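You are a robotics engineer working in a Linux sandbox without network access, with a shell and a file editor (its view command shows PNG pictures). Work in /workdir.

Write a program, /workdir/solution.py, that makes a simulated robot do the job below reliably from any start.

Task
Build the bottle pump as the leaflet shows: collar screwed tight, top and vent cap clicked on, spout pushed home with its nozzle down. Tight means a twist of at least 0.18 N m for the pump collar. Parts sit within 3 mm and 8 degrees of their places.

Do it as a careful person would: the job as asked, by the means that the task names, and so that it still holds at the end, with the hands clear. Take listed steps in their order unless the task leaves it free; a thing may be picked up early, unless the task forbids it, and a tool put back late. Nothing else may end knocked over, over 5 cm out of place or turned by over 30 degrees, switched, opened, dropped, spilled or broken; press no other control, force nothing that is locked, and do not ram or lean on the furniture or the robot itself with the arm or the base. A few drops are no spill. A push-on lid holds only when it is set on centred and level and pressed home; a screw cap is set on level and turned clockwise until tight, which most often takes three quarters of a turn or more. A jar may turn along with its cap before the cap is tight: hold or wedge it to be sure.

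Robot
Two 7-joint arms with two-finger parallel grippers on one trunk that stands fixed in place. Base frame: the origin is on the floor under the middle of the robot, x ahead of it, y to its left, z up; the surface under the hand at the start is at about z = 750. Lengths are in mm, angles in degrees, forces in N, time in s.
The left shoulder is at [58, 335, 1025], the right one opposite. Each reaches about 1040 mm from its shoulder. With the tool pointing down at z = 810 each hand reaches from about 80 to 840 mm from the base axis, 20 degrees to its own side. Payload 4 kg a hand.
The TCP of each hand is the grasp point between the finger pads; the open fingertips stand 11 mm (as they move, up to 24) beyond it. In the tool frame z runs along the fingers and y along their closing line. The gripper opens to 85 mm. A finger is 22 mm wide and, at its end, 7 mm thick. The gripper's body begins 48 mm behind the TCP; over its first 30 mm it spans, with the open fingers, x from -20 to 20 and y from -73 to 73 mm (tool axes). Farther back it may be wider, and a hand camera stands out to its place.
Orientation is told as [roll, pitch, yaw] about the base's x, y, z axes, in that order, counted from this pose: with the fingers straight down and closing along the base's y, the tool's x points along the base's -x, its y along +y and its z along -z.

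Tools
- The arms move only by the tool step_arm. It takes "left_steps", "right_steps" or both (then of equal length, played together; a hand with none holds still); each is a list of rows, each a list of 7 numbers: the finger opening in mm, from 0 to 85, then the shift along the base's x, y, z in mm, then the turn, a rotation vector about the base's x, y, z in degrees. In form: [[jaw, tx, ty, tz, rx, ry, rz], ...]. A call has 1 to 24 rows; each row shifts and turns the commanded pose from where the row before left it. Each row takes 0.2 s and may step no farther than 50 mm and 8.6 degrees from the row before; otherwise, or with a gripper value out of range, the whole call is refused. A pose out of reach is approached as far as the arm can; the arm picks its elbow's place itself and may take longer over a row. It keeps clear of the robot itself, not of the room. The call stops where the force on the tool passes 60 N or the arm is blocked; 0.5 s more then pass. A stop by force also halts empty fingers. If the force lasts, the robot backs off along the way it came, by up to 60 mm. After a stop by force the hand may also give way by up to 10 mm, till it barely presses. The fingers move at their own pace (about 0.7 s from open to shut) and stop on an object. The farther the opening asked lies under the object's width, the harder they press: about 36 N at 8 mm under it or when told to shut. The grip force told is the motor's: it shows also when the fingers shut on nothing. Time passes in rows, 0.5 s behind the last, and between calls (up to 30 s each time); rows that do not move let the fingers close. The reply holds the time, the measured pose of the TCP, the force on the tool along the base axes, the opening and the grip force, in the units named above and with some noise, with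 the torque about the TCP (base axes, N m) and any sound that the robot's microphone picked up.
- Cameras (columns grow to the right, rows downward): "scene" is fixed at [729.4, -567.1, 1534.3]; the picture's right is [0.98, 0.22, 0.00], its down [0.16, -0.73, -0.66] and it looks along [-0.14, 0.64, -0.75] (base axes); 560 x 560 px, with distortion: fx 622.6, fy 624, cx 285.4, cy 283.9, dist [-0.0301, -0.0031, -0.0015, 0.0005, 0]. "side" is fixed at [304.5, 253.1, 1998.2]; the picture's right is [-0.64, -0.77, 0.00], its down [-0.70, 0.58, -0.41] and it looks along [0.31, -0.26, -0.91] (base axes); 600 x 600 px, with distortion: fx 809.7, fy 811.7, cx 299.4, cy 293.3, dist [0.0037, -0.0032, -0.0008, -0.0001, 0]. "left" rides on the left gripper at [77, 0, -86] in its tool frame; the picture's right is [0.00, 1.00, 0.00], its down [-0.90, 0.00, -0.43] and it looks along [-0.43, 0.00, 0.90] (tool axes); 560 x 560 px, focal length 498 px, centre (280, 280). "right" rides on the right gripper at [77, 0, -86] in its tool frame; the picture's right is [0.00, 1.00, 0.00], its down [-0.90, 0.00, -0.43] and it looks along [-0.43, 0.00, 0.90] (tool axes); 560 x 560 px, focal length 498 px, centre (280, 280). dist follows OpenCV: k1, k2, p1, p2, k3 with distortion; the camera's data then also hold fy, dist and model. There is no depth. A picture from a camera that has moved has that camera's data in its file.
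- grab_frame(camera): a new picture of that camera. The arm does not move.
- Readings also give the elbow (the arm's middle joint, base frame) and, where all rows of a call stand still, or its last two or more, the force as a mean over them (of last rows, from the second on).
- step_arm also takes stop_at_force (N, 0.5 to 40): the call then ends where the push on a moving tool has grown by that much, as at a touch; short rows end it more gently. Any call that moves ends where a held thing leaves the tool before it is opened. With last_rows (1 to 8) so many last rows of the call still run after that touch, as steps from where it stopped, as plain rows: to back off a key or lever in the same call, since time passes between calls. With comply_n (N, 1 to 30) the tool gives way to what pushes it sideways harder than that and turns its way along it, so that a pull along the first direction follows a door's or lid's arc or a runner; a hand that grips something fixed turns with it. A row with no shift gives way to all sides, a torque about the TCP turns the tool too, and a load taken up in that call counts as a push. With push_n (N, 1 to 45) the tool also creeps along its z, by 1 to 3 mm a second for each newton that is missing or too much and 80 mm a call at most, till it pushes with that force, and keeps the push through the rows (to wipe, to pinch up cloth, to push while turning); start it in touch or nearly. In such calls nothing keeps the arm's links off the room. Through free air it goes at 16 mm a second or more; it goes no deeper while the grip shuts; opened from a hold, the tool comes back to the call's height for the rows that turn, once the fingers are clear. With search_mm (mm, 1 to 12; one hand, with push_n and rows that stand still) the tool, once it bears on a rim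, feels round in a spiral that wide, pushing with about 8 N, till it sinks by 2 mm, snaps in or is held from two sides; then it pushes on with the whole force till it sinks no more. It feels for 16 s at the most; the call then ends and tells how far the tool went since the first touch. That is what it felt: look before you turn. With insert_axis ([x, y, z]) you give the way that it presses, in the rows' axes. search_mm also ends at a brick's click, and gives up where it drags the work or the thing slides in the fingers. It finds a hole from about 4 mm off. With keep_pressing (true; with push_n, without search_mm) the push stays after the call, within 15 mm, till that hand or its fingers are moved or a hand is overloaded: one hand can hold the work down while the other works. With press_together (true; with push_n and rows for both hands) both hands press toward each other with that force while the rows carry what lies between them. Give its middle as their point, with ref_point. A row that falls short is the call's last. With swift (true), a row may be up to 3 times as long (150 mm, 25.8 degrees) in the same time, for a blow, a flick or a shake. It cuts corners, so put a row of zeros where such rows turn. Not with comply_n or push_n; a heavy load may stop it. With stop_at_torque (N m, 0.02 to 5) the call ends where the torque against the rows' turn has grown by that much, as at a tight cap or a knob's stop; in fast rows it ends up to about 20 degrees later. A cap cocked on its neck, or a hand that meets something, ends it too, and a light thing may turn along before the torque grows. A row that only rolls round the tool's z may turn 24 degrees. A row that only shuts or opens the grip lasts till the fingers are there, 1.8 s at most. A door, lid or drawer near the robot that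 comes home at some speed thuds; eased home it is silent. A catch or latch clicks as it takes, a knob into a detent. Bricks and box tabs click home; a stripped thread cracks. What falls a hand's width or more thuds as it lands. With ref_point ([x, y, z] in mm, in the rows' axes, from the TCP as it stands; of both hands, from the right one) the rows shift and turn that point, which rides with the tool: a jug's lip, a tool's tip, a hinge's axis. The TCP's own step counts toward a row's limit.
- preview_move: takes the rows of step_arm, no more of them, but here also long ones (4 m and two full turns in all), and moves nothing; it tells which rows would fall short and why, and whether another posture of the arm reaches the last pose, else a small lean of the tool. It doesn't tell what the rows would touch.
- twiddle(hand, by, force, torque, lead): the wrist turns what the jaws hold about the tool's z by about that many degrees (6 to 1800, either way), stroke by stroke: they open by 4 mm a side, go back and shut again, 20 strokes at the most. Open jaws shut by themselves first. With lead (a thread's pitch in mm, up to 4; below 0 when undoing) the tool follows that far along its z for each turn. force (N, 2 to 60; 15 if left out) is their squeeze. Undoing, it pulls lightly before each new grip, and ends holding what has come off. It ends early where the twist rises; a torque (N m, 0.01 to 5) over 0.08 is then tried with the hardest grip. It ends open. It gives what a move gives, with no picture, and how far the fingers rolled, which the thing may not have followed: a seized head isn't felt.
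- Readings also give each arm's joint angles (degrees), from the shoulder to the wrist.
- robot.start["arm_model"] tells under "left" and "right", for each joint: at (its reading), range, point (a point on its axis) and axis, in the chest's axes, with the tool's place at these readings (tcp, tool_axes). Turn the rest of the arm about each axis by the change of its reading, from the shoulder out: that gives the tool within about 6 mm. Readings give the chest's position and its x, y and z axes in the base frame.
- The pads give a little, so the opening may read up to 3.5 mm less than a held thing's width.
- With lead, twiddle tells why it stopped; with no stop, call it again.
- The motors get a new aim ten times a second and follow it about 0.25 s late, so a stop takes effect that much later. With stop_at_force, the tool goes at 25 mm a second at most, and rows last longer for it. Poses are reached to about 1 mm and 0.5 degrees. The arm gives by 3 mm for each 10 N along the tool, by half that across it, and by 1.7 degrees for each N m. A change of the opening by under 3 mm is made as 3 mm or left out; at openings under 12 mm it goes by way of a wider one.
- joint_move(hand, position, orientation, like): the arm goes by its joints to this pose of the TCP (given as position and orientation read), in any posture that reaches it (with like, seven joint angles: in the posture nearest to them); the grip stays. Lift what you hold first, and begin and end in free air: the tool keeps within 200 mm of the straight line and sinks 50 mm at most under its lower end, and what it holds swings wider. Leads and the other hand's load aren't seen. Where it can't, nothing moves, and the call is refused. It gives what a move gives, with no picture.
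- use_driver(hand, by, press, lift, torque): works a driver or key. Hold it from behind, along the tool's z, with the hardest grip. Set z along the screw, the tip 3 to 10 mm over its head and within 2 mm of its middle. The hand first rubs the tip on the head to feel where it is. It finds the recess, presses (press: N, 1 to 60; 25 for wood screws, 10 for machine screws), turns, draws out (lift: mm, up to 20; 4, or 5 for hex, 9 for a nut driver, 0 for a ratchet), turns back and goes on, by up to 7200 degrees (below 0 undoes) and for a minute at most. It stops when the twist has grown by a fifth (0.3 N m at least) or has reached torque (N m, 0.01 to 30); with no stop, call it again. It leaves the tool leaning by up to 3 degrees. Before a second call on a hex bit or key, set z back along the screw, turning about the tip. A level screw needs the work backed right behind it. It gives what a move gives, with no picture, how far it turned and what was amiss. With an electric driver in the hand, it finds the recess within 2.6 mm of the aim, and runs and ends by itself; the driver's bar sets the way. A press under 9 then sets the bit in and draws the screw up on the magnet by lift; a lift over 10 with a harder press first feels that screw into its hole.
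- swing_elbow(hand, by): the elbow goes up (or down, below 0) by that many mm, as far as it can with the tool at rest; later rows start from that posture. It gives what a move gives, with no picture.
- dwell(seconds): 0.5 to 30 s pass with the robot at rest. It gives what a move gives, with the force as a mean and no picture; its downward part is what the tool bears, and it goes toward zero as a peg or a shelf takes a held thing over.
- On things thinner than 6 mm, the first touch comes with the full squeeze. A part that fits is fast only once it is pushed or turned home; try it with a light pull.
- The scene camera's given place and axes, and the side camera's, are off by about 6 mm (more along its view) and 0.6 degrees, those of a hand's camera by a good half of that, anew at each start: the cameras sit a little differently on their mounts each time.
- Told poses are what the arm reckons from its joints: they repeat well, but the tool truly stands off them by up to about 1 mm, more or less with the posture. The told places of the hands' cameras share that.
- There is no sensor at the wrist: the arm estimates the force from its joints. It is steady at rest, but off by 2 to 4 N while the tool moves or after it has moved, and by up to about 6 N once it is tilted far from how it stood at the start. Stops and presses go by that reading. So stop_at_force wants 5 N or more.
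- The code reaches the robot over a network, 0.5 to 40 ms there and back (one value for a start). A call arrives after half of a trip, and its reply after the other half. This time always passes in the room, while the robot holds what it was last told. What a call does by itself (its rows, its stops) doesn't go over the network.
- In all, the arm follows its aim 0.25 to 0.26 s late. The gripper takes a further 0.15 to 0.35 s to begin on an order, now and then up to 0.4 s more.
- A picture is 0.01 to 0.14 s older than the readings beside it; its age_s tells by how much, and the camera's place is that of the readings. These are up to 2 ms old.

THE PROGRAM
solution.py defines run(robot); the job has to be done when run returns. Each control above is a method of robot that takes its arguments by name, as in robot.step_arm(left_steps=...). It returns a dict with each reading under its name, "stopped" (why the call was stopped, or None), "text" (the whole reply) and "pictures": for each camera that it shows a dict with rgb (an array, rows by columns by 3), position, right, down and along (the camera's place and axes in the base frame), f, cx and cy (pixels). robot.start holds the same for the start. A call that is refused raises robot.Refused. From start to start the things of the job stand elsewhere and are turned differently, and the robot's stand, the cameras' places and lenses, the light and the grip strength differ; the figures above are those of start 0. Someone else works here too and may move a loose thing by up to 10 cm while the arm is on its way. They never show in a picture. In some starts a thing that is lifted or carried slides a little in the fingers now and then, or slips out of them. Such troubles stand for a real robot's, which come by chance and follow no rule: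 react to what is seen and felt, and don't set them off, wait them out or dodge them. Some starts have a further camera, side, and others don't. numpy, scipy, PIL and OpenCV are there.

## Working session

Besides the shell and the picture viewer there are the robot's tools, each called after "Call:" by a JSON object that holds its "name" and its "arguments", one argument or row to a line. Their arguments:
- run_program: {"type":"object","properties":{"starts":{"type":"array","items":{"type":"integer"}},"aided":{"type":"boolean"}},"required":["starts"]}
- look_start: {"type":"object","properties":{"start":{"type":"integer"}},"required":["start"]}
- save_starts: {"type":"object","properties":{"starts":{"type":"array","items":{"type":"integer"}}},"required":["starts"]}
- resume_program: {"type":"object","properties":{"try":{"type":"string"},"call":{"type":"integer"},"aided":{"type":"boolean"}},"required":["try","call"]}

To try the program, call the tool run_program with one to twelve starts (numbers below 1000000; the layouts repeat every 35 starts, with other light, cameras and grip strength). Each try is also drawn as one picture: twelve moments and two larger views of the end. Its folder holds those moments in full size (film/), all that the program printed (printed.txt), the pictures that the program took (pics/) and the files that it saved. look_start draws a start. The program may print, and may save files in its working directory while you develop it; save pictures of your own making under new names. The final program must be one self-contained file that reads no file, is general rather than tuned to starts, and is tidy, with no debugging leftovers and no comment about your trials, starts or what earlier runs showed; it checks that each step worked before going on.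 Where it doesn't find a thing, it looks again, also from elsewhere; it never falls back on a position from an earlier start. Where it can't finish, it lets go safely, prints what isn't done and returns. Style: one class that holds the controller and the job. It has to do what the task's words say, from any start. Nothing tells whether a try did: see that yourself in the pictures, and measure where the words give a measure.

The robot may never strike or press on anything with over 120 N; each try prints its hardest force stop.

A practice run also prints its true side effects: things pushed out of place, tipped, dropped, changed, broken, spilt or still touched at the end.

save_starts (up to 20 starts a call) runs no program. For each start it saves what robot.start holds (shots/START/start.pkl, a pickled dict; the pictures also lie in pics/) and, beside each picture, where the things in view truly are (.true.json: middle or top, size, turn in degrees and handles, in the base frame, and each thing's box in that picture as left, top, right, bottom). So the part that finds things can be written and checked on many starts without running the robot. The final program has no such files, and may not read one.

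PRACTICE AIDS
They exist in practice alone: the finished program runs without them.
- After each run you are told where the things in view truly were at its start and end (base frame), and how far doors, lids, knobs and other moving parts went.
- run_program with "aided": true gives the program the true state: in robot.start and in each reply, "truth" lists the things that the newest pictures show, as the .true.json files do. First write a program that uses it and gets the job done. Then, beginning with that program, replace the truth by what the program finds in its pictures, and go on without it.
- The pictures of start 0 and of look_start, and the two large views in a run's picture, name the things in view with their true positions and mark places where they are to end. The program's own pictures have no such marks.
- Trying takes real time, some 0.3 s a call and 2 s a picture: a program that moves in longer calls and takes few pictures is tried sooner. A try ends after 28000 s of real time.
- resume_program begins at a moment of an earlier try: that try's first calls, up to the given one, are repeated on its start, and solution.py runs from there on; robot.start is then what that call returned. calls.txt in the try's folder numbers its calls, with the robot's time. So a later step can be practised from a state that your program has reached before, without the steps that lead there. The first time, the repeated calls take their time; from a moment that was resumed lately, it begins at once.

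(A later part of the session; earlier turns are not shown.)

View /workdir/v/a.png

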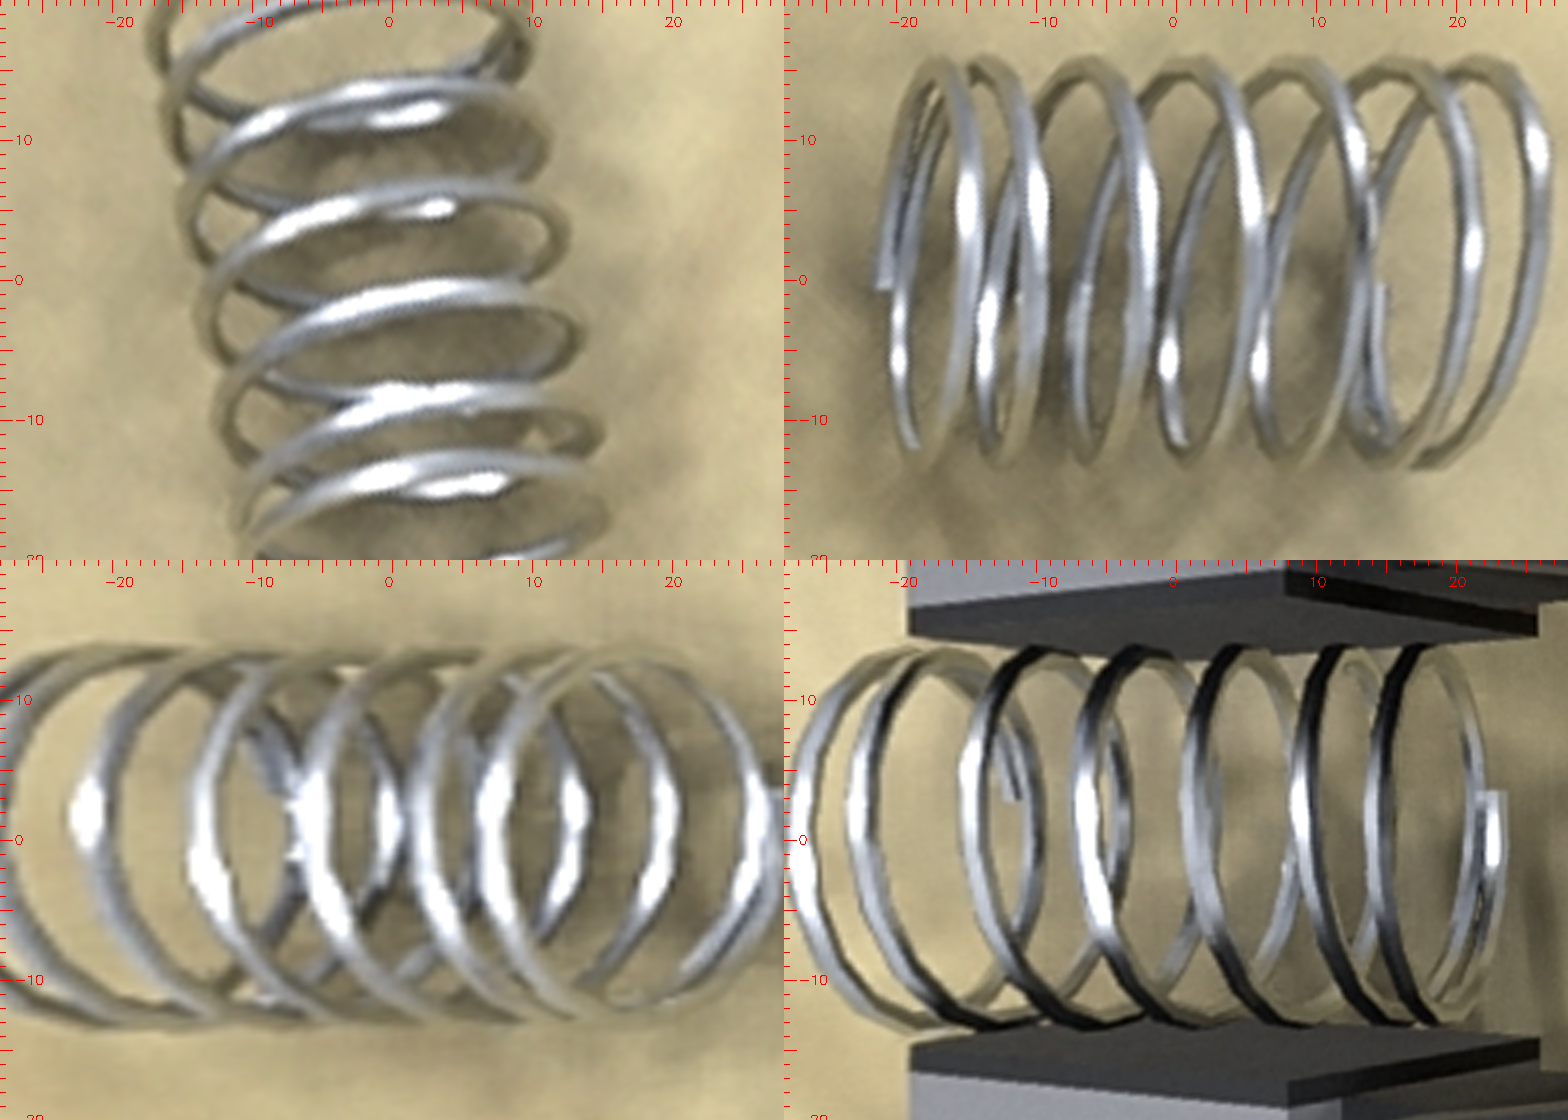

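```bash
cd /workdir && ls && wc -l src/*.py && cat b.sh && cat lg && cat devrun.py
```

```text
H.pkl
M1.pkl
__pycache__
all.txt
b.sh
bench.py
bench2.py
dev.py
devrun.py
ds.py
dv.py
e.py
e1.py
e10.py
e11.py
e12.py
e13.py
e14.py
e15.py
e2.py
e20.py
e21.py
e22.py
e23.py
e3.py
e4.py
e5.py
e6.py
e7.py
e8.py
e9.py
ed.py
ev1.py
evg.py
evs.py
ex.py
lg
mkplaces.py
pics
py
runs
shots
solution.py
src
src_bak3
src_bak4
start0
t.py
t1.py
t2.py
t3.py
util.py
v
vv.py
xlib.py
   83 src/a_geom.py
  161 src/b_shapes.py
  179 src/c_vision.py
  342 src/d_find.py
  790 src/e_ctrl.py
    2 src/z_run.py
 1557 total
#!/bin/bash
cd /workdir; cat src/[a-y]_*.py devrun.py "$@" > solution.py; python3 -m py_compile solution.py
#!/bin/bash
# lg run start [from-pattern] : condensed log
f=$(ls -d /workdir/runs/*$1_start$2)/log.txt
sed -n "/${3:-STEP}/,/${4:-ZZZZ}/p" $f | grep -v -e 'no route' -e 'changed by as much' -e 'heard snap' -e 'torque grew' | sed 's/ \+/ /g; s/\[ /[/g' | cut -c1-150
import pickle,time,sys
np.set_printoptions(suppress=True,linewidth=200)
_S=None; _LOG=[]; DROPS={}
def TN(name): return name if name in('vent cap','spring cap') else 'pump '+name
def note(*a,T=None,truth=None,picture=False):
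    s=_S; out=[f'{x:.2f}' if isinstance(x,(float,np.floating)) else str(x) for x in a]
    if T is not None and TN(a[1]) in s.tr:
        t=s.tr[TN(a[1])]; out.append('err %s tilt %.0f/%d'%((apply(T,middle(a[1]))-t['centre']).round(1),angle(T[:3,2],Z),t['tilt']))
    elif T is not None: out.append('at %s tilt %.0f'%(apply(T,middle(a[1])).round(),angle(T[:3,2],Z)))
    if truth and TN(truth) in s.tr: out.append(str((s.tr[TN(truth)]['foot_top_z'],s.tr[TN(truth)]['yaw'])))
    line=f"[{s.ncall} p{s.npic} {s.state['time_s']:.0f}s] "+' '.join(out)
    open('log.txt','a').write(line+'\n')
    if a[0] in('TROUBLE','HEARD'): print(line[:150])
class Dev(PumpBuilder):
    def __init__(s,robot):
        super().__init__(robot); s.tr={k['name']:k for k in robot.start.get('truth') or []}; s.ncall=0; s.npic=0; s.held=set(); s.drops=None
    def call(s,control,**a):
        r=super().call(control,**a); s.ncall+=1
        if s.load: s.held.add(TN(s.load.name))
        for k in s.state.get('truth') or []:
            o=s.tr.get(k['name']); s.tr[k['name']]=k
            if o and not(s.load and TN(s.load.name)==k['name']) and k['name'] not in map(TN,s.fitted):
                d=np.array(k['centre'])-o['centre']
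                if np.linalg.norm(d)>4 and k['name'] not in s.held: note('   MOVED',k['name'],d.round(),'to',np.round(k['centre']),'tilt',k['tilt'],'yaw',o['yaw'],k['yaw'])
                s.held.discard(k['name'])
        if r: note('   stop',r[:110])
        if s.state.get('heard'): note('   heard',s.state['heard'])
        return r
    def can_play(s,h,steps):
        ok=super().can_play(h,steps); s.ncall+=bool(steps)
        if not ok: note('   no route',h)
        return ok
    def survey(s):
        super().survey()
        if 'leaflet' in s.places and 'pump leaflet' in s.tr: note('leaflet',(apply(s.places['leaflet'],[0,96.5,0])[:2]-s.tr['pump leaflet']['centre'][:2]).round())
        else: note('leaflet','leaflet' in s.places,s.tr.get('pump leaflet',{}).get('centre'))
    def look(s,hand):
        v=super().look(hand); s.npic+=1
        p=dict(s.state['pictures'][hand]); p['rgb']=cv2.imencode('.png',p['rgb'])[1]
        pickle.dump(dict(p=p,hand=hand,l={k:x for k,x in s.state.items() if k!='pictures'},tr=s.tr,mount=s.mount,places=s.places,fitted=s.fitted,load=s.load and vars(s.load)),open(f'p{s.npic:03d}.pkl','wb'))
        return v
def run(robot):
    global _S
    _S=Dev(robot); t=time.time(); _S.build(); print('calls',_S.ncall,'pics',_S.npic,'real %.0f cpu %.0f'%(time.time()-t,time.process_time()))
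```

```bash
cd /workdir && sed -n 1,420p src/e_ctrl.py
```

```text
# ------------------------------------------------------------ controller, job

HANDS = ("left", "right")
SIDE = {"left": 1, "right": -1}
OTHER = {"left": "right", "right": "left"}
TOWARD_RIGHT, TOWARD_LEFT = -95, 85
FOUND = 0.12
ATTEMPTS = 6


class PumpBuilder:
    """A step that goes wrong raises RuntimeError; persist() then takes stock and tries it again."""

    def __init__(self, robot):
        self.robot = robot
        self.state = robot.start
        self.shoulder = {hand: np.array(robot.start["arm_model"][hand]["point"][1]) + robot.start["chest position"]
                         for hand in HANDS}
        self.opening = {hand: 85.0 for hand in HANDS}
        self.mount = {hand: pose() for hand in HANDS}
        self.places = {}        # things on the table, in the base frame
        self.fitted = {}        # parts on the pump, in the body's frame
        self.clicked = set()    # parts that were heard to snap on
        self.missing = set()    # parts that are not where they were last seen
        self.strays = set()     # parts that have been missing, and may lie any way up
        self.load = None        # the part being carried: its hand, name and pose in the tool's frame
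        self.steadying = False  # whether the right hand holds the pump
        self.heard = ""
        self.survey_views = []

    # ---- readings and plain moves

    def call(self, control, **arguments):
        reply = getattr(self.robot, control)(**arguments)
        self.state = {**self.state, "heard": "", **reply}
        self.heard += str(self.state["heard"])
        return reply.get("stopped")

    def tool(self, hand):
        R = Rotation.from_euler("xyz", self.state[hand + "_orientation"], degrees=True).as_matrix()
        return pose(self.state[hand + "_position"], R @ DOWN)

    def width(self, hand):
        return self.state[hand + "_gripper_width"]

    def force(self, hand):
        return np.array(self.state[hand + "_wrist_force"])

    def play(self, hand, steps, **options):
        """Runs (shift, turn) steps; returns why they were stopped, or None."""
        rows = [[float(v) for v in (self.opening[hand], *shift, *rotation)] for shift, rotation in steps]
        stopped = None
        while rows and not stopped:
            stopped, rows = self.call("step_arm", **{hand + "_steps": rows[:24]}, **options), rows[24:]
        if self.load and self.width(self.load.hand) < PARTS[self.load.name].width - 4.5:
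            lost, self.load = self.load, None
            self.places[lost.name] = self.tool(lost.hand) @ lost.pose
            self.missing.add(lost.name)
            raise RuntimeError(f"the {lost.name} has left the fingers")
        return stopped

    def carries(self, hand):
        return self.load is not None and self.load.hand == hand

    def rest(self, hand, rows=1):
        self.play(hand, [(np.zeros(3), np.zeros(3))] * rows)

    def jaws(self, hand, opening):
        self.opening[hand] = float(np.clip(opening, 0, 85))
        self.rest(hand)

    def open_if_empty(self, hand):
        if not self.carries(hand):
            self.opening[hand] = 85.0

    def glide(self, hand, goal, pace=40.0, **options):
        return self.play(hand, steps_through([self.tool(hand), goal], pace), **options)

    def nudge(self, hand, shift, pace=40.0, **options):
        n = int(np.linalg.norm(shift) / pace) + 1
        return self.play(hand, [(np.asarray(shift, float) / n, np.zeros(3))] * n, **options)

    def settle(self, hand, goal, within=0.4):
        for _ in range(4):
            miss = inverse(self.tool(hand)) @ goal
            if np.linalg.norm(miss[:3, 3]) < within and np.linalg.norm(turn_of(miss[:3, :3])) < 0.5:
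                break
            self.glide(hand, goal)

    def can_play(self, hand, steps):
        """Asks the robot whether the arm can follow the steps."""
        size = len(steps) // 24 + 1
        rows = []
        for k in range(0, len(steps), size):
            R = np.eye(3)
            for _, rotation in steps[k:k + size]:
                R = turn(rotation) @ R
            rows.append([float(v) for v in (self.opening[hand], *sum(s for s, _ in steps[k:k + size]), *turn_of(R))])
        return not rows or "fall short" not in self.robot.preview_move(**{hand + "_steps": rows})["text"]

    # ---- moves among the things

    def things(self):
        return {**self.places, **{name: self.places["body"] @ T for name, T in self.fitted.items() if "body" in self.places}}

    def route(self, hand, *goals):
        """Steps over everything to the first goal, if the arm can follow them and go on to the other goals.

        A part is carried slowly, and no higher than need be.
        """
        carried, start, loaded = hand_points(self.opening[hand]), self.tool(hand), self.carries(hand)
        if loaded:
            carried = np.vstack([carried, apply(self.load.pose, surface(self.load.name, 6)[0])])
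        obstacles = cloud_of(self.things(), 4.0)
        for long_way in (False, True):
            poses = lifted(between(start, goals[0], 29, long_way), carried, obstacles, loaded)
            steps = steps_through([start, *poses, goals[0]], 16 if loaded else 40)
            if self.can_play(hand, steps + steps_through(list(goals))):
                return steps
        return None

    def travel(self, hand, goal):
        steps = self.route(hand, goal)
        if steps is None:
            raise RuntimeError(f"the {hand} arm cannot reach {goal[:3, 3].round()}")
        stopped = self.play(hand, steps)
        if stopped:
            raise RuntimeError(f"the {hand} arm was stopped on its way: {stopped}")

    def park(self, hand):
        goal = pose((350, 380 * SIDE[hand], 1000), tool_axes(180))
        if np.linalg.norm(self.tool(hand)[:3, 3] - goal[:3, 3]) > 10:
            self.open_if_empty(hand)
            self.travel(hand, goal)

    def make_room(self, hand):
        """Takes the other arm out of the way."""
        if hand == "right":
            self.unsteady()
        if not self.steadying:
            self.park(OTHER[hand])

    def within_reach(self, hand, T):
        return NEAREST < np.linalg.norm(T[:3, 3] - WRIST * T[:3, 2] - self.shoulder[hand]) < REACH

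    def strain(self, hand, T):
        """How awkward a tool pose is for the arm; infinite if it is out of reach, there or on the way there."""
        easy = swing(-Z, T[:3, 2]) @ tool_axes(bearing(T[:3, 3] - self.shoulder[hand]) + 180)
        twist = abs(turn_of(easy.T @ T[:3, :3])[2])
        possible = twist < 150 and self.within_reach(hand, T) and self.within_reach(hand, shifted(T, 50 * (Z - T[:3, 2])))
        return (twist / 100) ** 2 if possible else np.inf

    def choose(self, name, options, margin, wanted=5.0, least=0.8):
        """The (cost, hand, tool pose) option that best combines a low cost, an easy posture and room for the hand.

        The hand needs room both shut on the part and opened by the margin.
        """
        queue = [(cost + self.strain(hand, T), k, None) for k, (cost, hand, T) in enumerate(options)]
        heapify(queue)
        others = {key: T for key, T in self.things().items() if key != name}
        clouds = ((PARTS[name].width + margin, cloud_of(self.things(), 3.0)), (PARTS[name].width, cloud_of(others, 3.0)))
        refused = []
        while queue and queue[0][0] < np.inf and len(refused) < 8:
            cost, k, gap = heappop(queue)
            _, hand, T = options[k]
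            if any(hand == other and np.abs(T - U)[:3, :3].max() < 0.3 and np.abs(T - U).max() < 25 for other, U in refused):
                continue
            if gap is None:
                gap = min(clearance(T, opening, points[np.abs(points - T[:3, 3]).max(1) < 230]) for opening, points in clouds)
                if gap > least:
                    heappush(queue, (cost + 1.2 * max(wanted - gap, 0), k, gap))
                continue
            self.make_room(hand)
            if self.route(hand, T @ pose(-50 * Z), T) is not None:
                note("choose", hand, "cost %.1f gap %.1f yaw %.0f tilt %.0f" % (cost, gap, bearing(-T[:3, 0]), angle(T[:3, 2], -Z)))
                return hand, T
            refused.append((hand, T))
        return None, None

    # ---- looking

    def look(self, hand):
        self.rest(hand)
        self.call("grab_frame", camera=hand)
        return make_view(self.state["pictures"][hand], self.mount[hand], self.tool(hand), self.width(hand))

    def view_from_above(self, hand, x, y, height, ahead=0.0):
        """Looks down from over (x, y), or from as near to that as the arm reaches, at a point that far ahead of it."""
        outward = unit((np.array([x, y, 0]) - self.shoulder[hand]) * [1, 1, 0])
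        for back in sorted(range(-200, 500, 40), key=abs):
            eye = np.array([x, y, TABLE + height]) - back * outward
            sight = np.array([x + ahead, y, TABLE]) - eye
            goal = camera_pose(eye, swing(-Z, sight) @ tool_axes(180 - 90 * SIDE[hand], 25.5), 0)
            if self.within_reach(hand, goal):
                break
        self.opening[hand] = 85.0
        self.travel(hand, goal)
        return self.look(hand)

    def survey(self):
        """Looks over the table and notes the furniture and the parts."""
        self.make_room("left")
        self.survey_views = [self.view_from_above("left", 620, y, 450, ahead)
                             for y, ahead in ((420, -20), (290, 70), (160, -20), (30, 70), (-100, 0))]
        self.places.update(find_furniture(self.survey_views))
        for name in PARTS:
            merit, T = find_part(self.survey_views, make_grid(*WORKSPACE, 2.5), name, attitudes(name), taken_by(self.places, name))
            note("survey", name, merit, T=T)
            if merit > FOUND:
                self.places[name] = T
        self.missing = set(PARTS) - set(self.places)

    def search(self, name, decoys=()):
        """Finds a missing part: around its last place, then all over the table from both sides, but not at the decoys."""
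        self.missing.add(name)
        self.strays.add(name)
        if self.load:
            self.lay_aside()
        self.unsteady()
        rounds = [("left", [(x, y, 430) for y in (460, 240, 20)]) for x in (680, 400)]
        rounds += [("right", [(x, y, 430) for y in (20, -200, -420)]) for x in (680, 400)]
        if name in self.places:
            x, y = apply(self.places[name], middle(name))[:2]
            rounds.insert(0, ("left" if y > -60 else "right", [(x, y + 60, 380), (x, y - 60, 380)]))
        others, extras = (self.places, self.fittings()) if name == "body" else (self.things(), ())
        for hand, stations in rounds:
            self.make_room(hand)
            views = [self.view_from_above(hand, *station) for station in stations]
            spots = np.array(stations)[:, :2]
            grid = make_grid(spots.min(0) - 260, spots.max(0) + 260, 2.5)
            merit, T = find_stray(views, grid, name, np.vstack([taken_by(others, name), *decoys]), extras)
            note("search", name, merit, T=T)
            if merit > FOUND:
                self.places[name] = upright(T) if name == "body" and stands(T) else T
                self.missing.remove(name)
                return
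        raise RuntimeError(f"the {name} is nowhere to be seen")

    def fittings(self, without=None):
        """The solids of the parts on the pump, in the body's frame."""
        return [Record(**{**vars(solid), "frame": T @ solid.frame})
                for name, T in self.fitted.items() for solid in SHAPES[name] if name not in ("spring", without)]

    def locate_pump(self, view, without=None):
        """Finds the pump near its last place, leaving a doubtful part out of account."""
        blockers = [(SHAPES[without], self.places["body"] @ self.fitted[without])] if without in self.fitted else []
        if self.load:
            blockers.append((SHAPES[self.load.name], view.tool @ self.load.pose))
        shape = SHAPES["body"] + self.fittings(without)
        T, support = fit([view], shape, self.places["body"], [4, 4, 0, 0, 0, 4], blockers=blockers)
        note("pump", "body", support, T=T)
        if support < 0.42:
            self.missing.add("body")
            raise RuntimeError("the pump is not where it stood")
        self.places["body"] = T

    def locate_load(self, view):
        """Finds how the part sits in the fingers, where it may have swivelled or slid."""
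        name, before = self.load.name, view.tool @ self.load.pose
        tips, tilt = apply(view.tool, Z * fingertip(PARTS[name].width)), 1 if name == "spring" else 4
        (T, support), slid = (fit_part([view], name, before, [1.5, 1, slide, 1, tilt, 1], view.tool[:3, :3], tips) for slide in (0.4, 5))
        if abs((slid[0] - before)[:3, 3] @ view.tool[:3, 2]) > (3.5 if name == "spring" else 2) and slid[1] > support + 0.01:
            T, support = slid
        note("load", name, support, (inverse(view.tool) @ T - self.load.pose)[:3, 3].round(1), T=T)
        if support > 0.25:
            self.load.pose = inverse(view.tool) @ T

    def sight_on_pump(self, name, T, back=0):
        """Looks down on the pump; returns the pose near T at which a part is seen there, or None."""
        hand = "left" if self.steadying else min(HANDS, key=lambda side: np.linalg.norm(self.tool(side)[:3, 3] - T[:3, 3]))
        self.make_room(hand)
        self.opening[hand] = 85.0
        R = tool_axes(bearing(-self.tool(hand)[:3, 0]))
        self.travel(hand, pose(np.r_[T[:2, 3], self.pump_top() + 42] - back * R[:, 0], R))
        view, on_body = self.look(hand), inverse(self.places["body"]) @ T
        self.locate_pump(view, without=name)
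        body = self.places["body"]
        T, pump = body @ on_body, [(SHAPES["body"] + self.fittings(name), body)]
        T, support = fit_part([view], name, T, [0.6, 0.6, 2.5, 2, 2, 0], np.eye(3), T[:3, 3], pump)
        merit = np.sqrt(colour_share(view, name, T, pump)) * support ** 2
        note("seat", name, support, merit, (inverse(body @ on_body) @ T)[:3, 3].round(1), round(angle(T[:3, 2], Z)), T=T)
        return T if merit > FOUND else None

    def pump_top(self):
        return cloud_of({name: T for name, T in self.things().items() if name == "body" or name in self.fitted})[:, 2].max()

    def calibrate(self, hand):
        """Learns how the hand's camera sits from four views of the body."""
        self.make_room(hand)
        self.opening[hand] = 85.0
        body, views = self.places["body"], []
        for yaw, lean, distance in ((90, 0, 190), (180, 25, 260), (240, -25, 200), (270, 0, 190)):
            R = tool_axes(bearing(body[:3, 3] - self.shoulder[hand]) + yaw, lean)
            self.travel(hand, camera_pose(body[:3, 3] + Z * 80, R, distance))
            views.append(self.look(hand))
        mount, body, support = fit_mount(views, SHAPES["body"], body)
        note("mount", "body", support, mount[:3, 3].round(1), turn_of(mount[:3, :3]).round(2), T=body)
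        if support < 0.45:
            raise RuntimeError("the body did not stand still for the camera")
        self.mount[hand], self.places["body"] = self.mount[hand] @ mount, body
        if hand == "left":
            for view in self.survey_views:
                view.camera = view.camera @ mount
            self.places.update(find_furniture(self.survey_views))
            for name in set(PARTS) & set(self.places) - {"body"}:
                self.places[name] = refine(self.survey_views, name, self.places[name])[0]

    # ---- picking and laying down

    def plan_grasp(self, name, hands, target=None):
        """The hand, its pose and its opening for taking a part; the jaws open less where there is little room."""
        T = self.places[name]
        grasps = spout_grasps(T) if name == "spout" else standing_grasps(name, T) if stands(T) else fallen_grasps(name, T)
        toll = 8 if name in ("spout", "vent cap") else 0.5
        options = [(cost + toll * (hand == "right"), hand, G) for cost, G in grasps for hand in hands]
        if target is not None and stands(T):
            options = [(cost + self.strain(hand, target @ inverse(T) @ G), hand, G) for cost, hand, G in options]
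        for margin, least, graze in ((23, 3.0, 0.0), (11, 2.0, 0.0), (7, 0.5, 1.5))[name != "body":]:
            hand, goal = self.choose(name, [(cost, hand, shifted(G, Z * graze)) for cost, hand, G in options], margin, least=least)
            if hand:
                return hand, shifted(goal, -Z * graze), float(PARTS[name].width + margin)
        self.missing.add(name)
        raise RuntimeError(f"there is no way to take hold of the {name}")

    def inspect(self, hand, name, goal):
        """Two close looks on the way to a grasp; tells whether the part rests as it did when the grasp was planned."""
        before = self.places[name]
        rise = (apply(before, surface(name)[0])[:, 2].max() - goal[2, 3] + 36) / -goal[2, 2]
        aside = 50 * np.sign((self.shoulder[hand] - goal[:3, 3]) @ goal[:3, 1])
        taken = taken_by(self.places if name == "body" else self.things(), name)
        self.opening[hand], views = 85.0, []
        for offset in ((0, aside, -rise - 55), (0, 0, -rise)):
            self.travel(hand, goal @ pose(offset))
            views.append(self.look(hand))
            last = self.places[name]
            if name in self.strays:
                merit, T = find_stray(views[-1:], grid_around(name, last), name, taken)
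            else:
                merit, T = find_again(views[-1:], name, last, taken)
            note("inspect", name, merit, T=T)
            if merit < FOUND:
                self.missing.add(name)
                return False
            self.places[name] = T
        self.places[name] = settled(views, name, T, self.places.get("tray"))
        note("both", name, T=self.places[name])
        return np.linalg.norm(apply(T, middle(name)) - apply(last, middle(name))) < 6 and angle(T[:3, 2], before[:3, 2]) < 40

    def pick(self, name, target=None):
        """Takes a part with the hand that suits it, and that can bring it to the target pose if there is one."""
        decoys = []
        for _ in range(5):
            if name in self.missing:
                self.search(name, decoys[1:])
            hand, goal, _ = self.plan_grasp(name, HANDS, target)
            if self.inspect(hand, name, goal):
                return self.grasp(name, *self.plan_grasp(name, [hand], target))
            decoys.append(apply(self.places[name], surface(name)[0]))
        raise RuntimeError(f"the {name} does not stay where it is seen")

    def grasp(self, name, hand, goal, opening):
        spec, T = PARTS[name], self.places[name]
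        over = goal @ pose(-Z * (apply(T, surface(name)[0])[:, 2].max() - goal[2, 3] + 30) / -goal[2, 2])
        self.opening[hand] = opening
        self.travel(hand, over)
        self.settle(hand, over, 0.7)
        self.glide(hand, goal, 5, stop_at_force=8)
        short = (goal[:3, 3] - self.tool(hand)[:3, 3]) @ goal[:3, 2]
        if short < 2.5:
            self.jaws(hand, spec.width - 8)
        note("grip", name, self.width(hand), self.state[hand + "_gripper_force"], "short %.1f" % short)
        if short >= 2.5 or not -3.5 < self.width(hand) - spec.width < 1.6:
            self.let_go(hand)
            self.missing.add(name)
            raise RuntimeError(f"the fingers missed the {name}")
        self.load = Record(hand=hand, name=name, pose=inverse(self.tool(hand)) @ T, fallen=name != "spout" and not stands(T))
        self.load.pose[1, 3] -= (inverse(self.tool(hand)) @ goal @ pose(Z * fingertip(spec.width)))[1, 3]
        del self.places[name]
        self.nudge(hand, 10 * (Z - goal[:3, 2]), 10)

    def let_go(self, hand, back=45):
        self.load = None
        self.jaws(hand, self.width(hand) + 11)
        self.nudge(hand, -self.tool(hand)[:3, 2] * back)

    def free_spots(self, centres, radius):
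        """Those of the centres that have that much free table around them, else the freest."""
        points = cloud_of(self.things(), 4.0)[:, :2]
        rooms = [np.linalg.norm(points - centre, axis=1).min(initial=radius) for centre in centres]
        return [centre for centre, room in zip(centres, rooms) if room >= max(rooms)]

    def lay_down(self, spots, ways):
        """Sets the carried part on the table at one of the spots, in one of the (cost, attitude) ways."""
        hand, name = self.load.hand, self.load.name
        options = [(cost + 3 * drop, hand, shifted(resting(name, R, spot), Z * drop) @ inverse(self.load.pose))
                   for (cost, R), spot, drop in product(ways, spots, (0, 3, 8))]
        _, goal = self.choose(name, options, 11, least=0)
        if goal is None:
            raise RuntimeError(f"there is no place to set the {name} down")
        self.travel(hand, shifted(goal, Z * 10))
        self.set_down()

    def set_down(self):
        """Lowers the carried part till the table bears it, and lets go."""
        hand, name = self.load.hand, self.load.name
        for _ in range(2):
            gap = apply(self.tool(hand) @ self.load.pose, surface(name)[0])[:, 2].min() - TABLE
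            if gap > 2:
                self.nudge(hand, -Z * (gap + 8), 3, stop_at_force=7)
        T = self.tool(hand) @ self.load.pose
        note("laid", name, (apply(T, surface(name)[0])[:, 2].min() - TABLE).round(1), truth=name)
        self.places[name] = upright(T) if name == "body" and stands(T) else resting(name, T[:3, :3], apply(T, middle(name))[:2])
        self.let_go(hand)

    def lay_aside(self):
        """Puts the carried part where the left hand can take it in comfort, upright if it can be brought so."""
        name, held = self.load.name, self.load.pose
        spots = self.free_spots([np.array([x, y]) for y in (230, 280, 180, -180) for x in (430, 400, 370)], 85)[:4]
        if name == "spout":
            R = (self.tool(self.load.hand) @ held)[:3, :3]
```

```bash
cd /workdir && sed -n 420,800p src/e_ctrl.py
```

```text
            R = (self.tool(self.load.hand) @ held)[:3, :3]
            ways = [(abs(wrap(yaw + 135)) / 45, turn(Z * yaw) @ swing(R[:, 0], X) @ R) for yaw in range(0, 360, 45)]
        else:
            ways = [(0, turn(Z * yaw) @ pitched(held, 0)) for yaw in range(0, 360, 30)]
            ways += [(20, turn(Z * yaw) @ pitched(held, pitch)) for yaw in (75, 105, 255, 285) for pitch in (90, -90)]
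        self.lay_down(spots, ways)

    def take(self, name, target=None):
        """Picks a part up as it stands; one that has fallen over is first stood up again."""
        for _ in range(4):
            if not self.load:
                self.pick(name, target)
            if not self.load.fallen:
                return self.load.hand
            self.locate_load(self.look(self.load.hand))
            self.lay_aside()
        raise RuntimeError(f"the {name} does not stay upright")

    # ---- the steadying hand

    def steady(self, end):
        """The right hand holds the body by its outlet (end 1) or by the shelf opposite (end -1)."""
        if self.steadying:
            return
        body = self.places["body"]
        out = body[:3, 0] * end
        goal = grip_pose(body[:3, 3] + out * 33 + Z * (55 if end > 0 else 50), tool_axes(bearing(out), 70), 18)
        self.opening["right"] = 45.0
        self.travel("right", shifted(goal, out * 50))
        self.steadying = True
        self.glide("right", goal, 5, stop_at_force=8)
        self.jaws("right", 0)
        note("steady", self.width("right"), self.state["right_joint angles"])
        if not 13 < self.width("right") < 23:
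            self.unsteady()
            raise RuntimeError("the right hand missed the pump")

    def unsteady(self):
        if self.steadying:
            self.jaws("right", 45)
            self.steadying = False
            self.nudge("right", -self.tool("right")[:3, 2] * 60)
            self.park("right")

    # ---- the steps of the job

    def stand_body(self, heading):
        """Stands the body on the free table between the arms, its outlet toward the heading."""
        self.take("body", pose((420, 0, TABLE), turn(Z * heading)))
        spots = self.free_spots([np.array([x, y]) for y in (0, -30, 30) for x in (430, 410, 390, 370, 350)], 85)
        self.lay_down(spots[:1], [(0, turn(Z * heading))])

    def over_seat(self, rise):
        """The tool pose, near the present one, that holds the carried part upright this far over its seat."""
        R, held = self.tool(self.load.hand)[:3, :3], self.load.pose
        R = swing(R @ held[:3, 2], Z) @ R
        return pose(apply(self.places["body"], PARTS[self.load.name].seat) + Z * rise - R @ held[:3, 3], R)

    def fetch(self, name):
        """Takes a part so that it can go onto the pump; returns the hand and its pose with the part in place."""
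        for _ in range(3):
            hand = self.take(name)
            body, held = self.places["body"], self.load.pose
            if name == "spout":
                homes = [body @ OUTLET @ pose(-PLUG * X, turn(X * roll)) @ inverse(held) for roll in range(0, 360, 5)]
                options = [(angle(T[:3, 2], -Z) / 5, hand, T) for T in homes if held[0, 0] > 0]
            else:
                seats = [body @ pose(PARTS[name].seat, turn(Z * yaw)) @ inverse(held) for yaw in range(0, 360, 10)]
                options = [((name == "vent cap") * angle(T[:3, 0], body[:3, 0]) / 20, hand, T) for T in seats]
            if hand == "left" or name not in ("spout", "vent cap"):
                _, goal = self.choose(name, options, 8, wanted=3)
                if goal is not None:
                    return hand, goal
            self.lay_aside()
        raise RuntimeError(f"the {name} cannot be held the right way")

    def aim(self, hand):
        """Looks at the carried part and at the pump beside it."""
        view = self.look(hand)
        self.locate_load(view)
        self.locate_pump(view)

    def put_on(self, name):
        """Puts a round part on its seat and sees that it stays there; one that sits askew is taken off again."""
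        seat = PARTS[name].seat
        if name in self.missing and name in self.places and self.beside_seat(name, self.places[name]) < 20:
            self.retake(name, self.sight_on_pump(name, self.places["body"] @ pose(seat)))
        if name not in self.fitted:
            self.lower_onto_seat(name)
        self.check_seat(name)

    def beside_seat(self, name, T):
        return np.linalg.norm((apply(T, middle(name)) - apply(self.places["body"], PARTS[name].seat))[:2])

    def retake(self, name, T):
        """Grips a part that was seen at T on the pump; if it was not seen, it has to be searched for."""
        self.places[name] = self.places["body"] @ pose(PARTS[name].seat) if T is None else T
        self.fitted.pop(name, None)
        self.missing.add(name)
        if T is not None:
            self.grasp(name, *self.plan_grasp(name, ["left"] if self.steadying else HANDS))
            self.missing.remove(name)

    def lower_onto_seat(self, name):
        """Aims, and lowers a part till it bears; if it catches on a rim, tries again a little to the side."""
        spec = PARTS[name]
        hand, goal = self.fetch(name)
        rise = self.pump_top() - TABLE - spec.seat[2] + 6
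        aside = -unit(goal[:3, 0] * [1, 1, 0]) * (24 + 0.6 * spec.width) - (self.places["body"][:3, :3] @ spec.seat) * [1, 1, 0]
        lookout = shifted(goal, aside + Z * (rise + 18))
        for attempt in range(6):
            self.travel(hand, lookout)
            self.aim(hand)
            if name == "vent cap" and not self.steadying:
                self.steady(1)
                self.aim(hand)
            offset = turn(Z * 137 * attempt) @ X * 0.5 * np.sqrt(attempt)
            self.glide(hand, shifted(self.over_seat(rise + 12), offset), 16)
            drop = 12 if name == "vent cap" else rise
            self.glide(hand, shifted(self.over_seat(drop), offset), 16)
            self.settle(hand, shifted(self.over_seat(drop), offset))
            self.heard = ""
            borne = self.nudge(hand, -Z * (drop + 6 + spec.press / 2), 3, stop_at_force=spec.press)
            T = inverse(self.places["body"]) @ self.tool(hand) @ self.load.pose
            gap = T[2, 3] - spec.seat[2]
            note("down", name, "gap %.1f" % gap, self.heard, self.force(hand), truth=name)
            if "snap" in self.heard:
                self.clicked.add(name)
            if name in self.clicked or (borne and gap < spec.slack):
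                self.fitted[name] = pose(spec.seat, turn(Z * bearing(T[:3, 0])))
                return self.let_go(hand)
            self.nudge(hand, Z * (drop - gap), 16)
        self.lay_aside()
        raise RuntimeError(f"the {name} does not go down onto its seat")

    def check_seat(self, name):
        """Looks, from two places if need be, whether a part sits level and fully down."""
        for back in (0, 45):
            T = self.sight_on_pump(name, self.places["body"] @ self.fitted[name], back)
            if T is not None:
                down = T[2, 3] - TABLE - self.fitted[name][2, 3] < (9 if name == "spring" else 4)
                if name in self.clicked or (down and self.beside_seat(name, T) < 3 and angle(T[:3, 2], Z) < 8):
                    return
        self.clicked.discard(name)
        self.retake(name, T)
        raise RuntimeError(f"the {name} does not sit on its seat")

    def twists(self):
        """The twist about the pump's axis that the two hands feel, as a mean."""
        self.rest("left", 5)
        felt = [self.state[hand + "_moment"][2] + np.cross(self.tool(hand)[:3, 3] - self.places["body"][:3, 3], self.force(hand))[2] / 1000
                for hand in HANDS]
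        return np.array(felt)

    def screw_collar(self):
        """Turns the collar down stroke by stroke until both hands feel that it is tight."""
        spec, hand = PARTS["collar"], "left"
        self.make_room(hand)
        self.opening[hand] = 85.0
        first = bearing(self.places["body"][:3, 0]) + 205

        def grip(height, yaw):
            return grip_pose(self.places["body"][:3, 3] + Z * (height + 6), tool_axes(yaw), spec.width)

        self.travel(hand, grip(165, first))
        self.locate_pump(self.look(hand))
        self.steady(-1)
        self.locate_pump(self.look(hand))
        self.opening[hand] = spec.width + 11
        for stroke in range(18):
            height = self.fitted["collar"][2, 3]
            self.glide(hand, grip(height, first), **({} if stroke else {"stop_at_force": 10}))
            self.settle(hand, grip(height, first))
            slack = self.twists()
            self.jaws(hand, spec.width - 8)
            if abs(self.width(hand) - spec.width) > 3:
                self.let_go(hand, 70)
                raise RuntimeError("the fingers missed the collar")
            turned = 0
            while turned < 115:
                sink = -Z * PITCH * 5 / 360 * (height > SCREWED)
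                stopped = self.play(hand, [(sink, -Z * 5)] * round((120 - turned) / 5), stop_at_torque=0.6)
                if stopped:
                    self.play(hand, [(np.zeros(3), -Z * 2)] * 3)
                felt = (self.twists() - slack) * [1, -1]
                turned = (first - bearing(-self.tool(hand)[:3, 0]) + 30) % 360 - 30
                note("stroke", stroke, round(turned), bool(stopped), felt.round(2), "h %.1f" % height, truth="collar")
                if felt.min() > 0.25 and felt.mean() > 0.35 and height < SCREWED + 4:
                    self.fitted["collar"][2, 3] = SCREWED
                    self.let_go(hand, 70)
                    return self.check_collar()
            self.fitted["collar"][2, 3] = max(height - PITCH * turned / 360, SCREWED)
            self.jaws(hand, spec.width + 11)
        self.nudge(hand, Z * 85)
        raise RuntimeError("the collar does not get tight")

    def check_collar(self):
        T = self.sight_on_pump("collar", self.places["body"] @ self.fitted["collar"])
        if T is not None and T[2, 3] - TABLE > SCREWED + 3:
            self.fitted["collar"][2, 3] = T[2, 3] - TABLE
            raise RuntimeError("the collar is not all the way down")

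    def outlet(self):
        return self.places["body"] @ OUTLET

    def plug_in_spout(self):
        """Slides the spout most of the way into the outlet, whichever way its nozzle points."""
        hand, home = self.fetch("spout")

        def holding(depth):
            held, mouth = self.load.pose, self.outlet()
            R = swing(home[:3, :3] @ held[:3, 0], mouth[:3, 0]) @ home[:3, :3]
            return pose(apply(mouth, -depth * X) - R @ held[:3, 3], R)

        for attempt in range(6):
            self.travel(hand, camera_pose(apply(self.places["body"], (20, 55, 60)), home[:3, :3], 240))
            self.aim(hand)
            if not self.steadying:
                self.steady(-1)
                self.aim(hand)
            self.travel(hand, holding(-30))
            self.locate_load(self.look(hand))
            mouth = self.outlet()
            offset = mouth[:3, :3] @ turn(X * 137 * attempt) @ Z * 0.8 * np.sqrt(attempt)
            self.settle(hand, shifted(holding(-4), offset))
            self.nudge(hand, -mouth[:3, 0] * 22, 3, stop_at_force=10)
            T = inverse(mouth) @ self.tool(hand) @ self.load.pose
            note("plug", T[:3, 3].round(1), self.force(hand))
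            if T[0, 3] < -14:
                self.fitted["spout"] = OUTLET @ pose(T[0, 3] * X, swing(T[:3, 0], X) @ T[:3, :3])
                self.load = None
                self.jaws(hand, 30)
                return
            self.glide(hand, holding(-30))
        raise RuntimeError("the spout does not enter the outlet")

    def on_spout(self, roll):
        """The left hand's pose across the plugged-in spout, rolled about it."""
        T = self.outlet() @ pose((self.fitted["spout"][0, 3] - OUTLET[0, 3] + 58) * X, turn(X * roll))
        return T @ grip_pose(-7 * Z, tool_axes(180), PARTS["spout"].width)

    def check_spout(self):
        """Looks at the spout in the outlet; returns its depth and the turn of its nozzle from straight down."""
        self.opening["left"] = 50.0
        self.glide("left", shifted(self.on_spout(0), Z * 25))
        view, spout = self.look("left"), self.fitted["spout"]
        self.locate_pump(view, without="spout")
        del self.fitted["spout"]
        body = self.places["body"]
        pump = [(SHAPES["body"] + self.fittings(), body)]
        T, support = fit([view], SHAPES["spout"], body @ spout, [4, 0.5, 0.5, 15, 2, 1.5], body[:3, :3], (20, 0, 0), pump)
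        if support < 0.35:
            self.places["spout"] = T
            self.missing.add("spout")
            raise RuntimeError("the spout is not in the outlet")
        T = inverse(self.outlet()) @ T
        roll = turn_of(swing(T[:3, 0], X) @ T[:3, :3])[0]
        note("spout", "spout", support, T[:3, 3].round(1), "roll %.1f" % roll, T=self.outlet() @ T)
        self.fitted["spout"] = OUTLET @ pose(T[0, 3] * X, turn(X * roll))
        return -T[0, 3], roll

    def bear(self, idle, wanted, limit):
        """Moves the left hand along the outlet, by limit at most, till the right one feels the wanted pull (N)."""
        axis, gone = self.outlet()[:3, 0], 0.0
        for _ in range(16):
            missing = wanted - (self.force("right") - idle) @ axis
            step = np.clip(0.7 * missing, -5, 5)
            gone += step
            note("bear", wanted, missing, gone)
            if abs(missing) < 1 or abs(gone) > limit:
                break
            self.play("left", [(axis * step, np.zeros(3))] + [(np.zeros(3), np.zeros(3))] * 3)
        return abs(missing) < 1

    def push_spout_home(self):
        """Plugs the spout in, rolls its nozzle down, pushes it home and tries it with a light pull."""
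        if "spout" not in self.fitted:
            self.plug_in_spout()
        else:
            self.travel("left", shifted(self.on_spout(0), Z * 25))
            self.check_spout()
            self.steady(-1)
        hand, fast = "left", False
        for _ in range(7):
            depth, roll = self.check_spout()
            if fast and abs(roll) < 5 and depth > PLUG - 2:
                return
            stroke = np.clip(roll, -70, 70)
            start = np.clip(stroke, -35, 35)
            self.opening[hand] = 26.0
            self.glide(hand, shifted(self.on_spout(start), -self.on_spout(start)[:3, 2] * 20))
            self.glide(hand, self.on_spout(start), 10)
            self.jaws(hand, 3)
            if abs(stroke) > 2:
                self.play(hand, steps_through([self.on_spout(start - stroke * k) for k in np.linspace(0, 1, 12)]))
                self.fitted["spout"] = self.fitted["spout"] @ pose(R=turn(-X * stroke))
            if abs(roll) < 6:
                self.rest(hand, 3)
                idle = self.force("right")
                fast = all(self.bear(idle, pull, limit) for pull, limit in ((-15, 40), (0, 30), (5, 12)))
                self.bear(idle, -12, 35)
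                self.bear(idle, 0, 25)
                self.fitted["spout"][0, 3] = OUTLET[0, 3] - PLUG
            self.jaws(hand, 26)
            self.nudge(hand, -self.tool(hand)[:3, 2] * 20)
        raise RuntimeError("the spout does not hold with its nozzle down")

    # ---- the whole job

    def persist(self, step, *arguments):
        for attempt in range(ATTEMPTS):
            try:
                if attempt in (2, 4):
                    self.withdraw()
                if attempt:
                    self.unsteady()
                if "body" in self.missing:
                    self.search("body")
                return step(*arguments)
            except (RuntimeError, self.robot.Refused) as trouble:
                note("TROUBLE", trouble, picture=True)
                if attempt == ATTEMPTS - 1:
                    raise

    def build(self):
        steps = [("survey the table", self.survey),
                 ("stand the body between the arms", self.stand_body, TOWARD_RIGHT),
                 ("set up the left camera", self.calibrate, "left"),
                 ("set up the right camera", self.calibrate, "right"),
                 ("click the vent cap on", self.put_on, "vent cap"),
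                 ("let go of the pump", self.unsteady),
                 ("turn the body round", self.stand_body, TOWARD_LEFT),
                 ("put the valve in", self.put_on, "valve"),
                 ("put the spring in", self.put_on, "spring"),
                 ("put the spring cap on", self.put_on, "spring cap"),
                 ("put the bellows on", self.put_on, "bellows"),
                 ("put the collar on", self.put_on, "collar"),
                 ("screw the collar tight", self.screw_collar),
                 ("click the top on", self.put_on, "top"),
                 ("push the spout home, nozzle down", self.push_spout_home)]
        for k, (title, *step) in enumerate(steps):
            try:
                note("STEP", title)
                self.persist(*step)
            except (RuntimeError, self.robot.Refused) as trouble:
                print(f"Stopped because {trouble}. Not done: {'; '.join(s[0] for s in steps[k:])}.")
                break
        else:
            print("The pump is built.")
        self.withdraw()

    def withdraw(self):
        """Sets down whatever is held and takes both hands up and away; by their joints if there is no straight way."""
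        troubles = (RuntimeError, self.robot.Refused)
        with suppress(*troubles):
            if self.load:
                self.lay_aside()
        with suppress(*troubles):
            if self.load:
                self.set_down()
        for hand in HANDS:
            with suppress(*troubles):
                if hand == "right":
                    self.unsteady()
                self.park(hand)
                continue
            with suppress(*troubles):
                start = self.robot.start
                self.nudge(hand, Z * max(TABLE + 250 - self.tool(hand)[2, 3], 0))
                self.call("joint_move", hand=hand, position=start[hand + "_position"], orientation=start[hand + "_orientation"],
                          like=start[hand + "_joint angles"])
```

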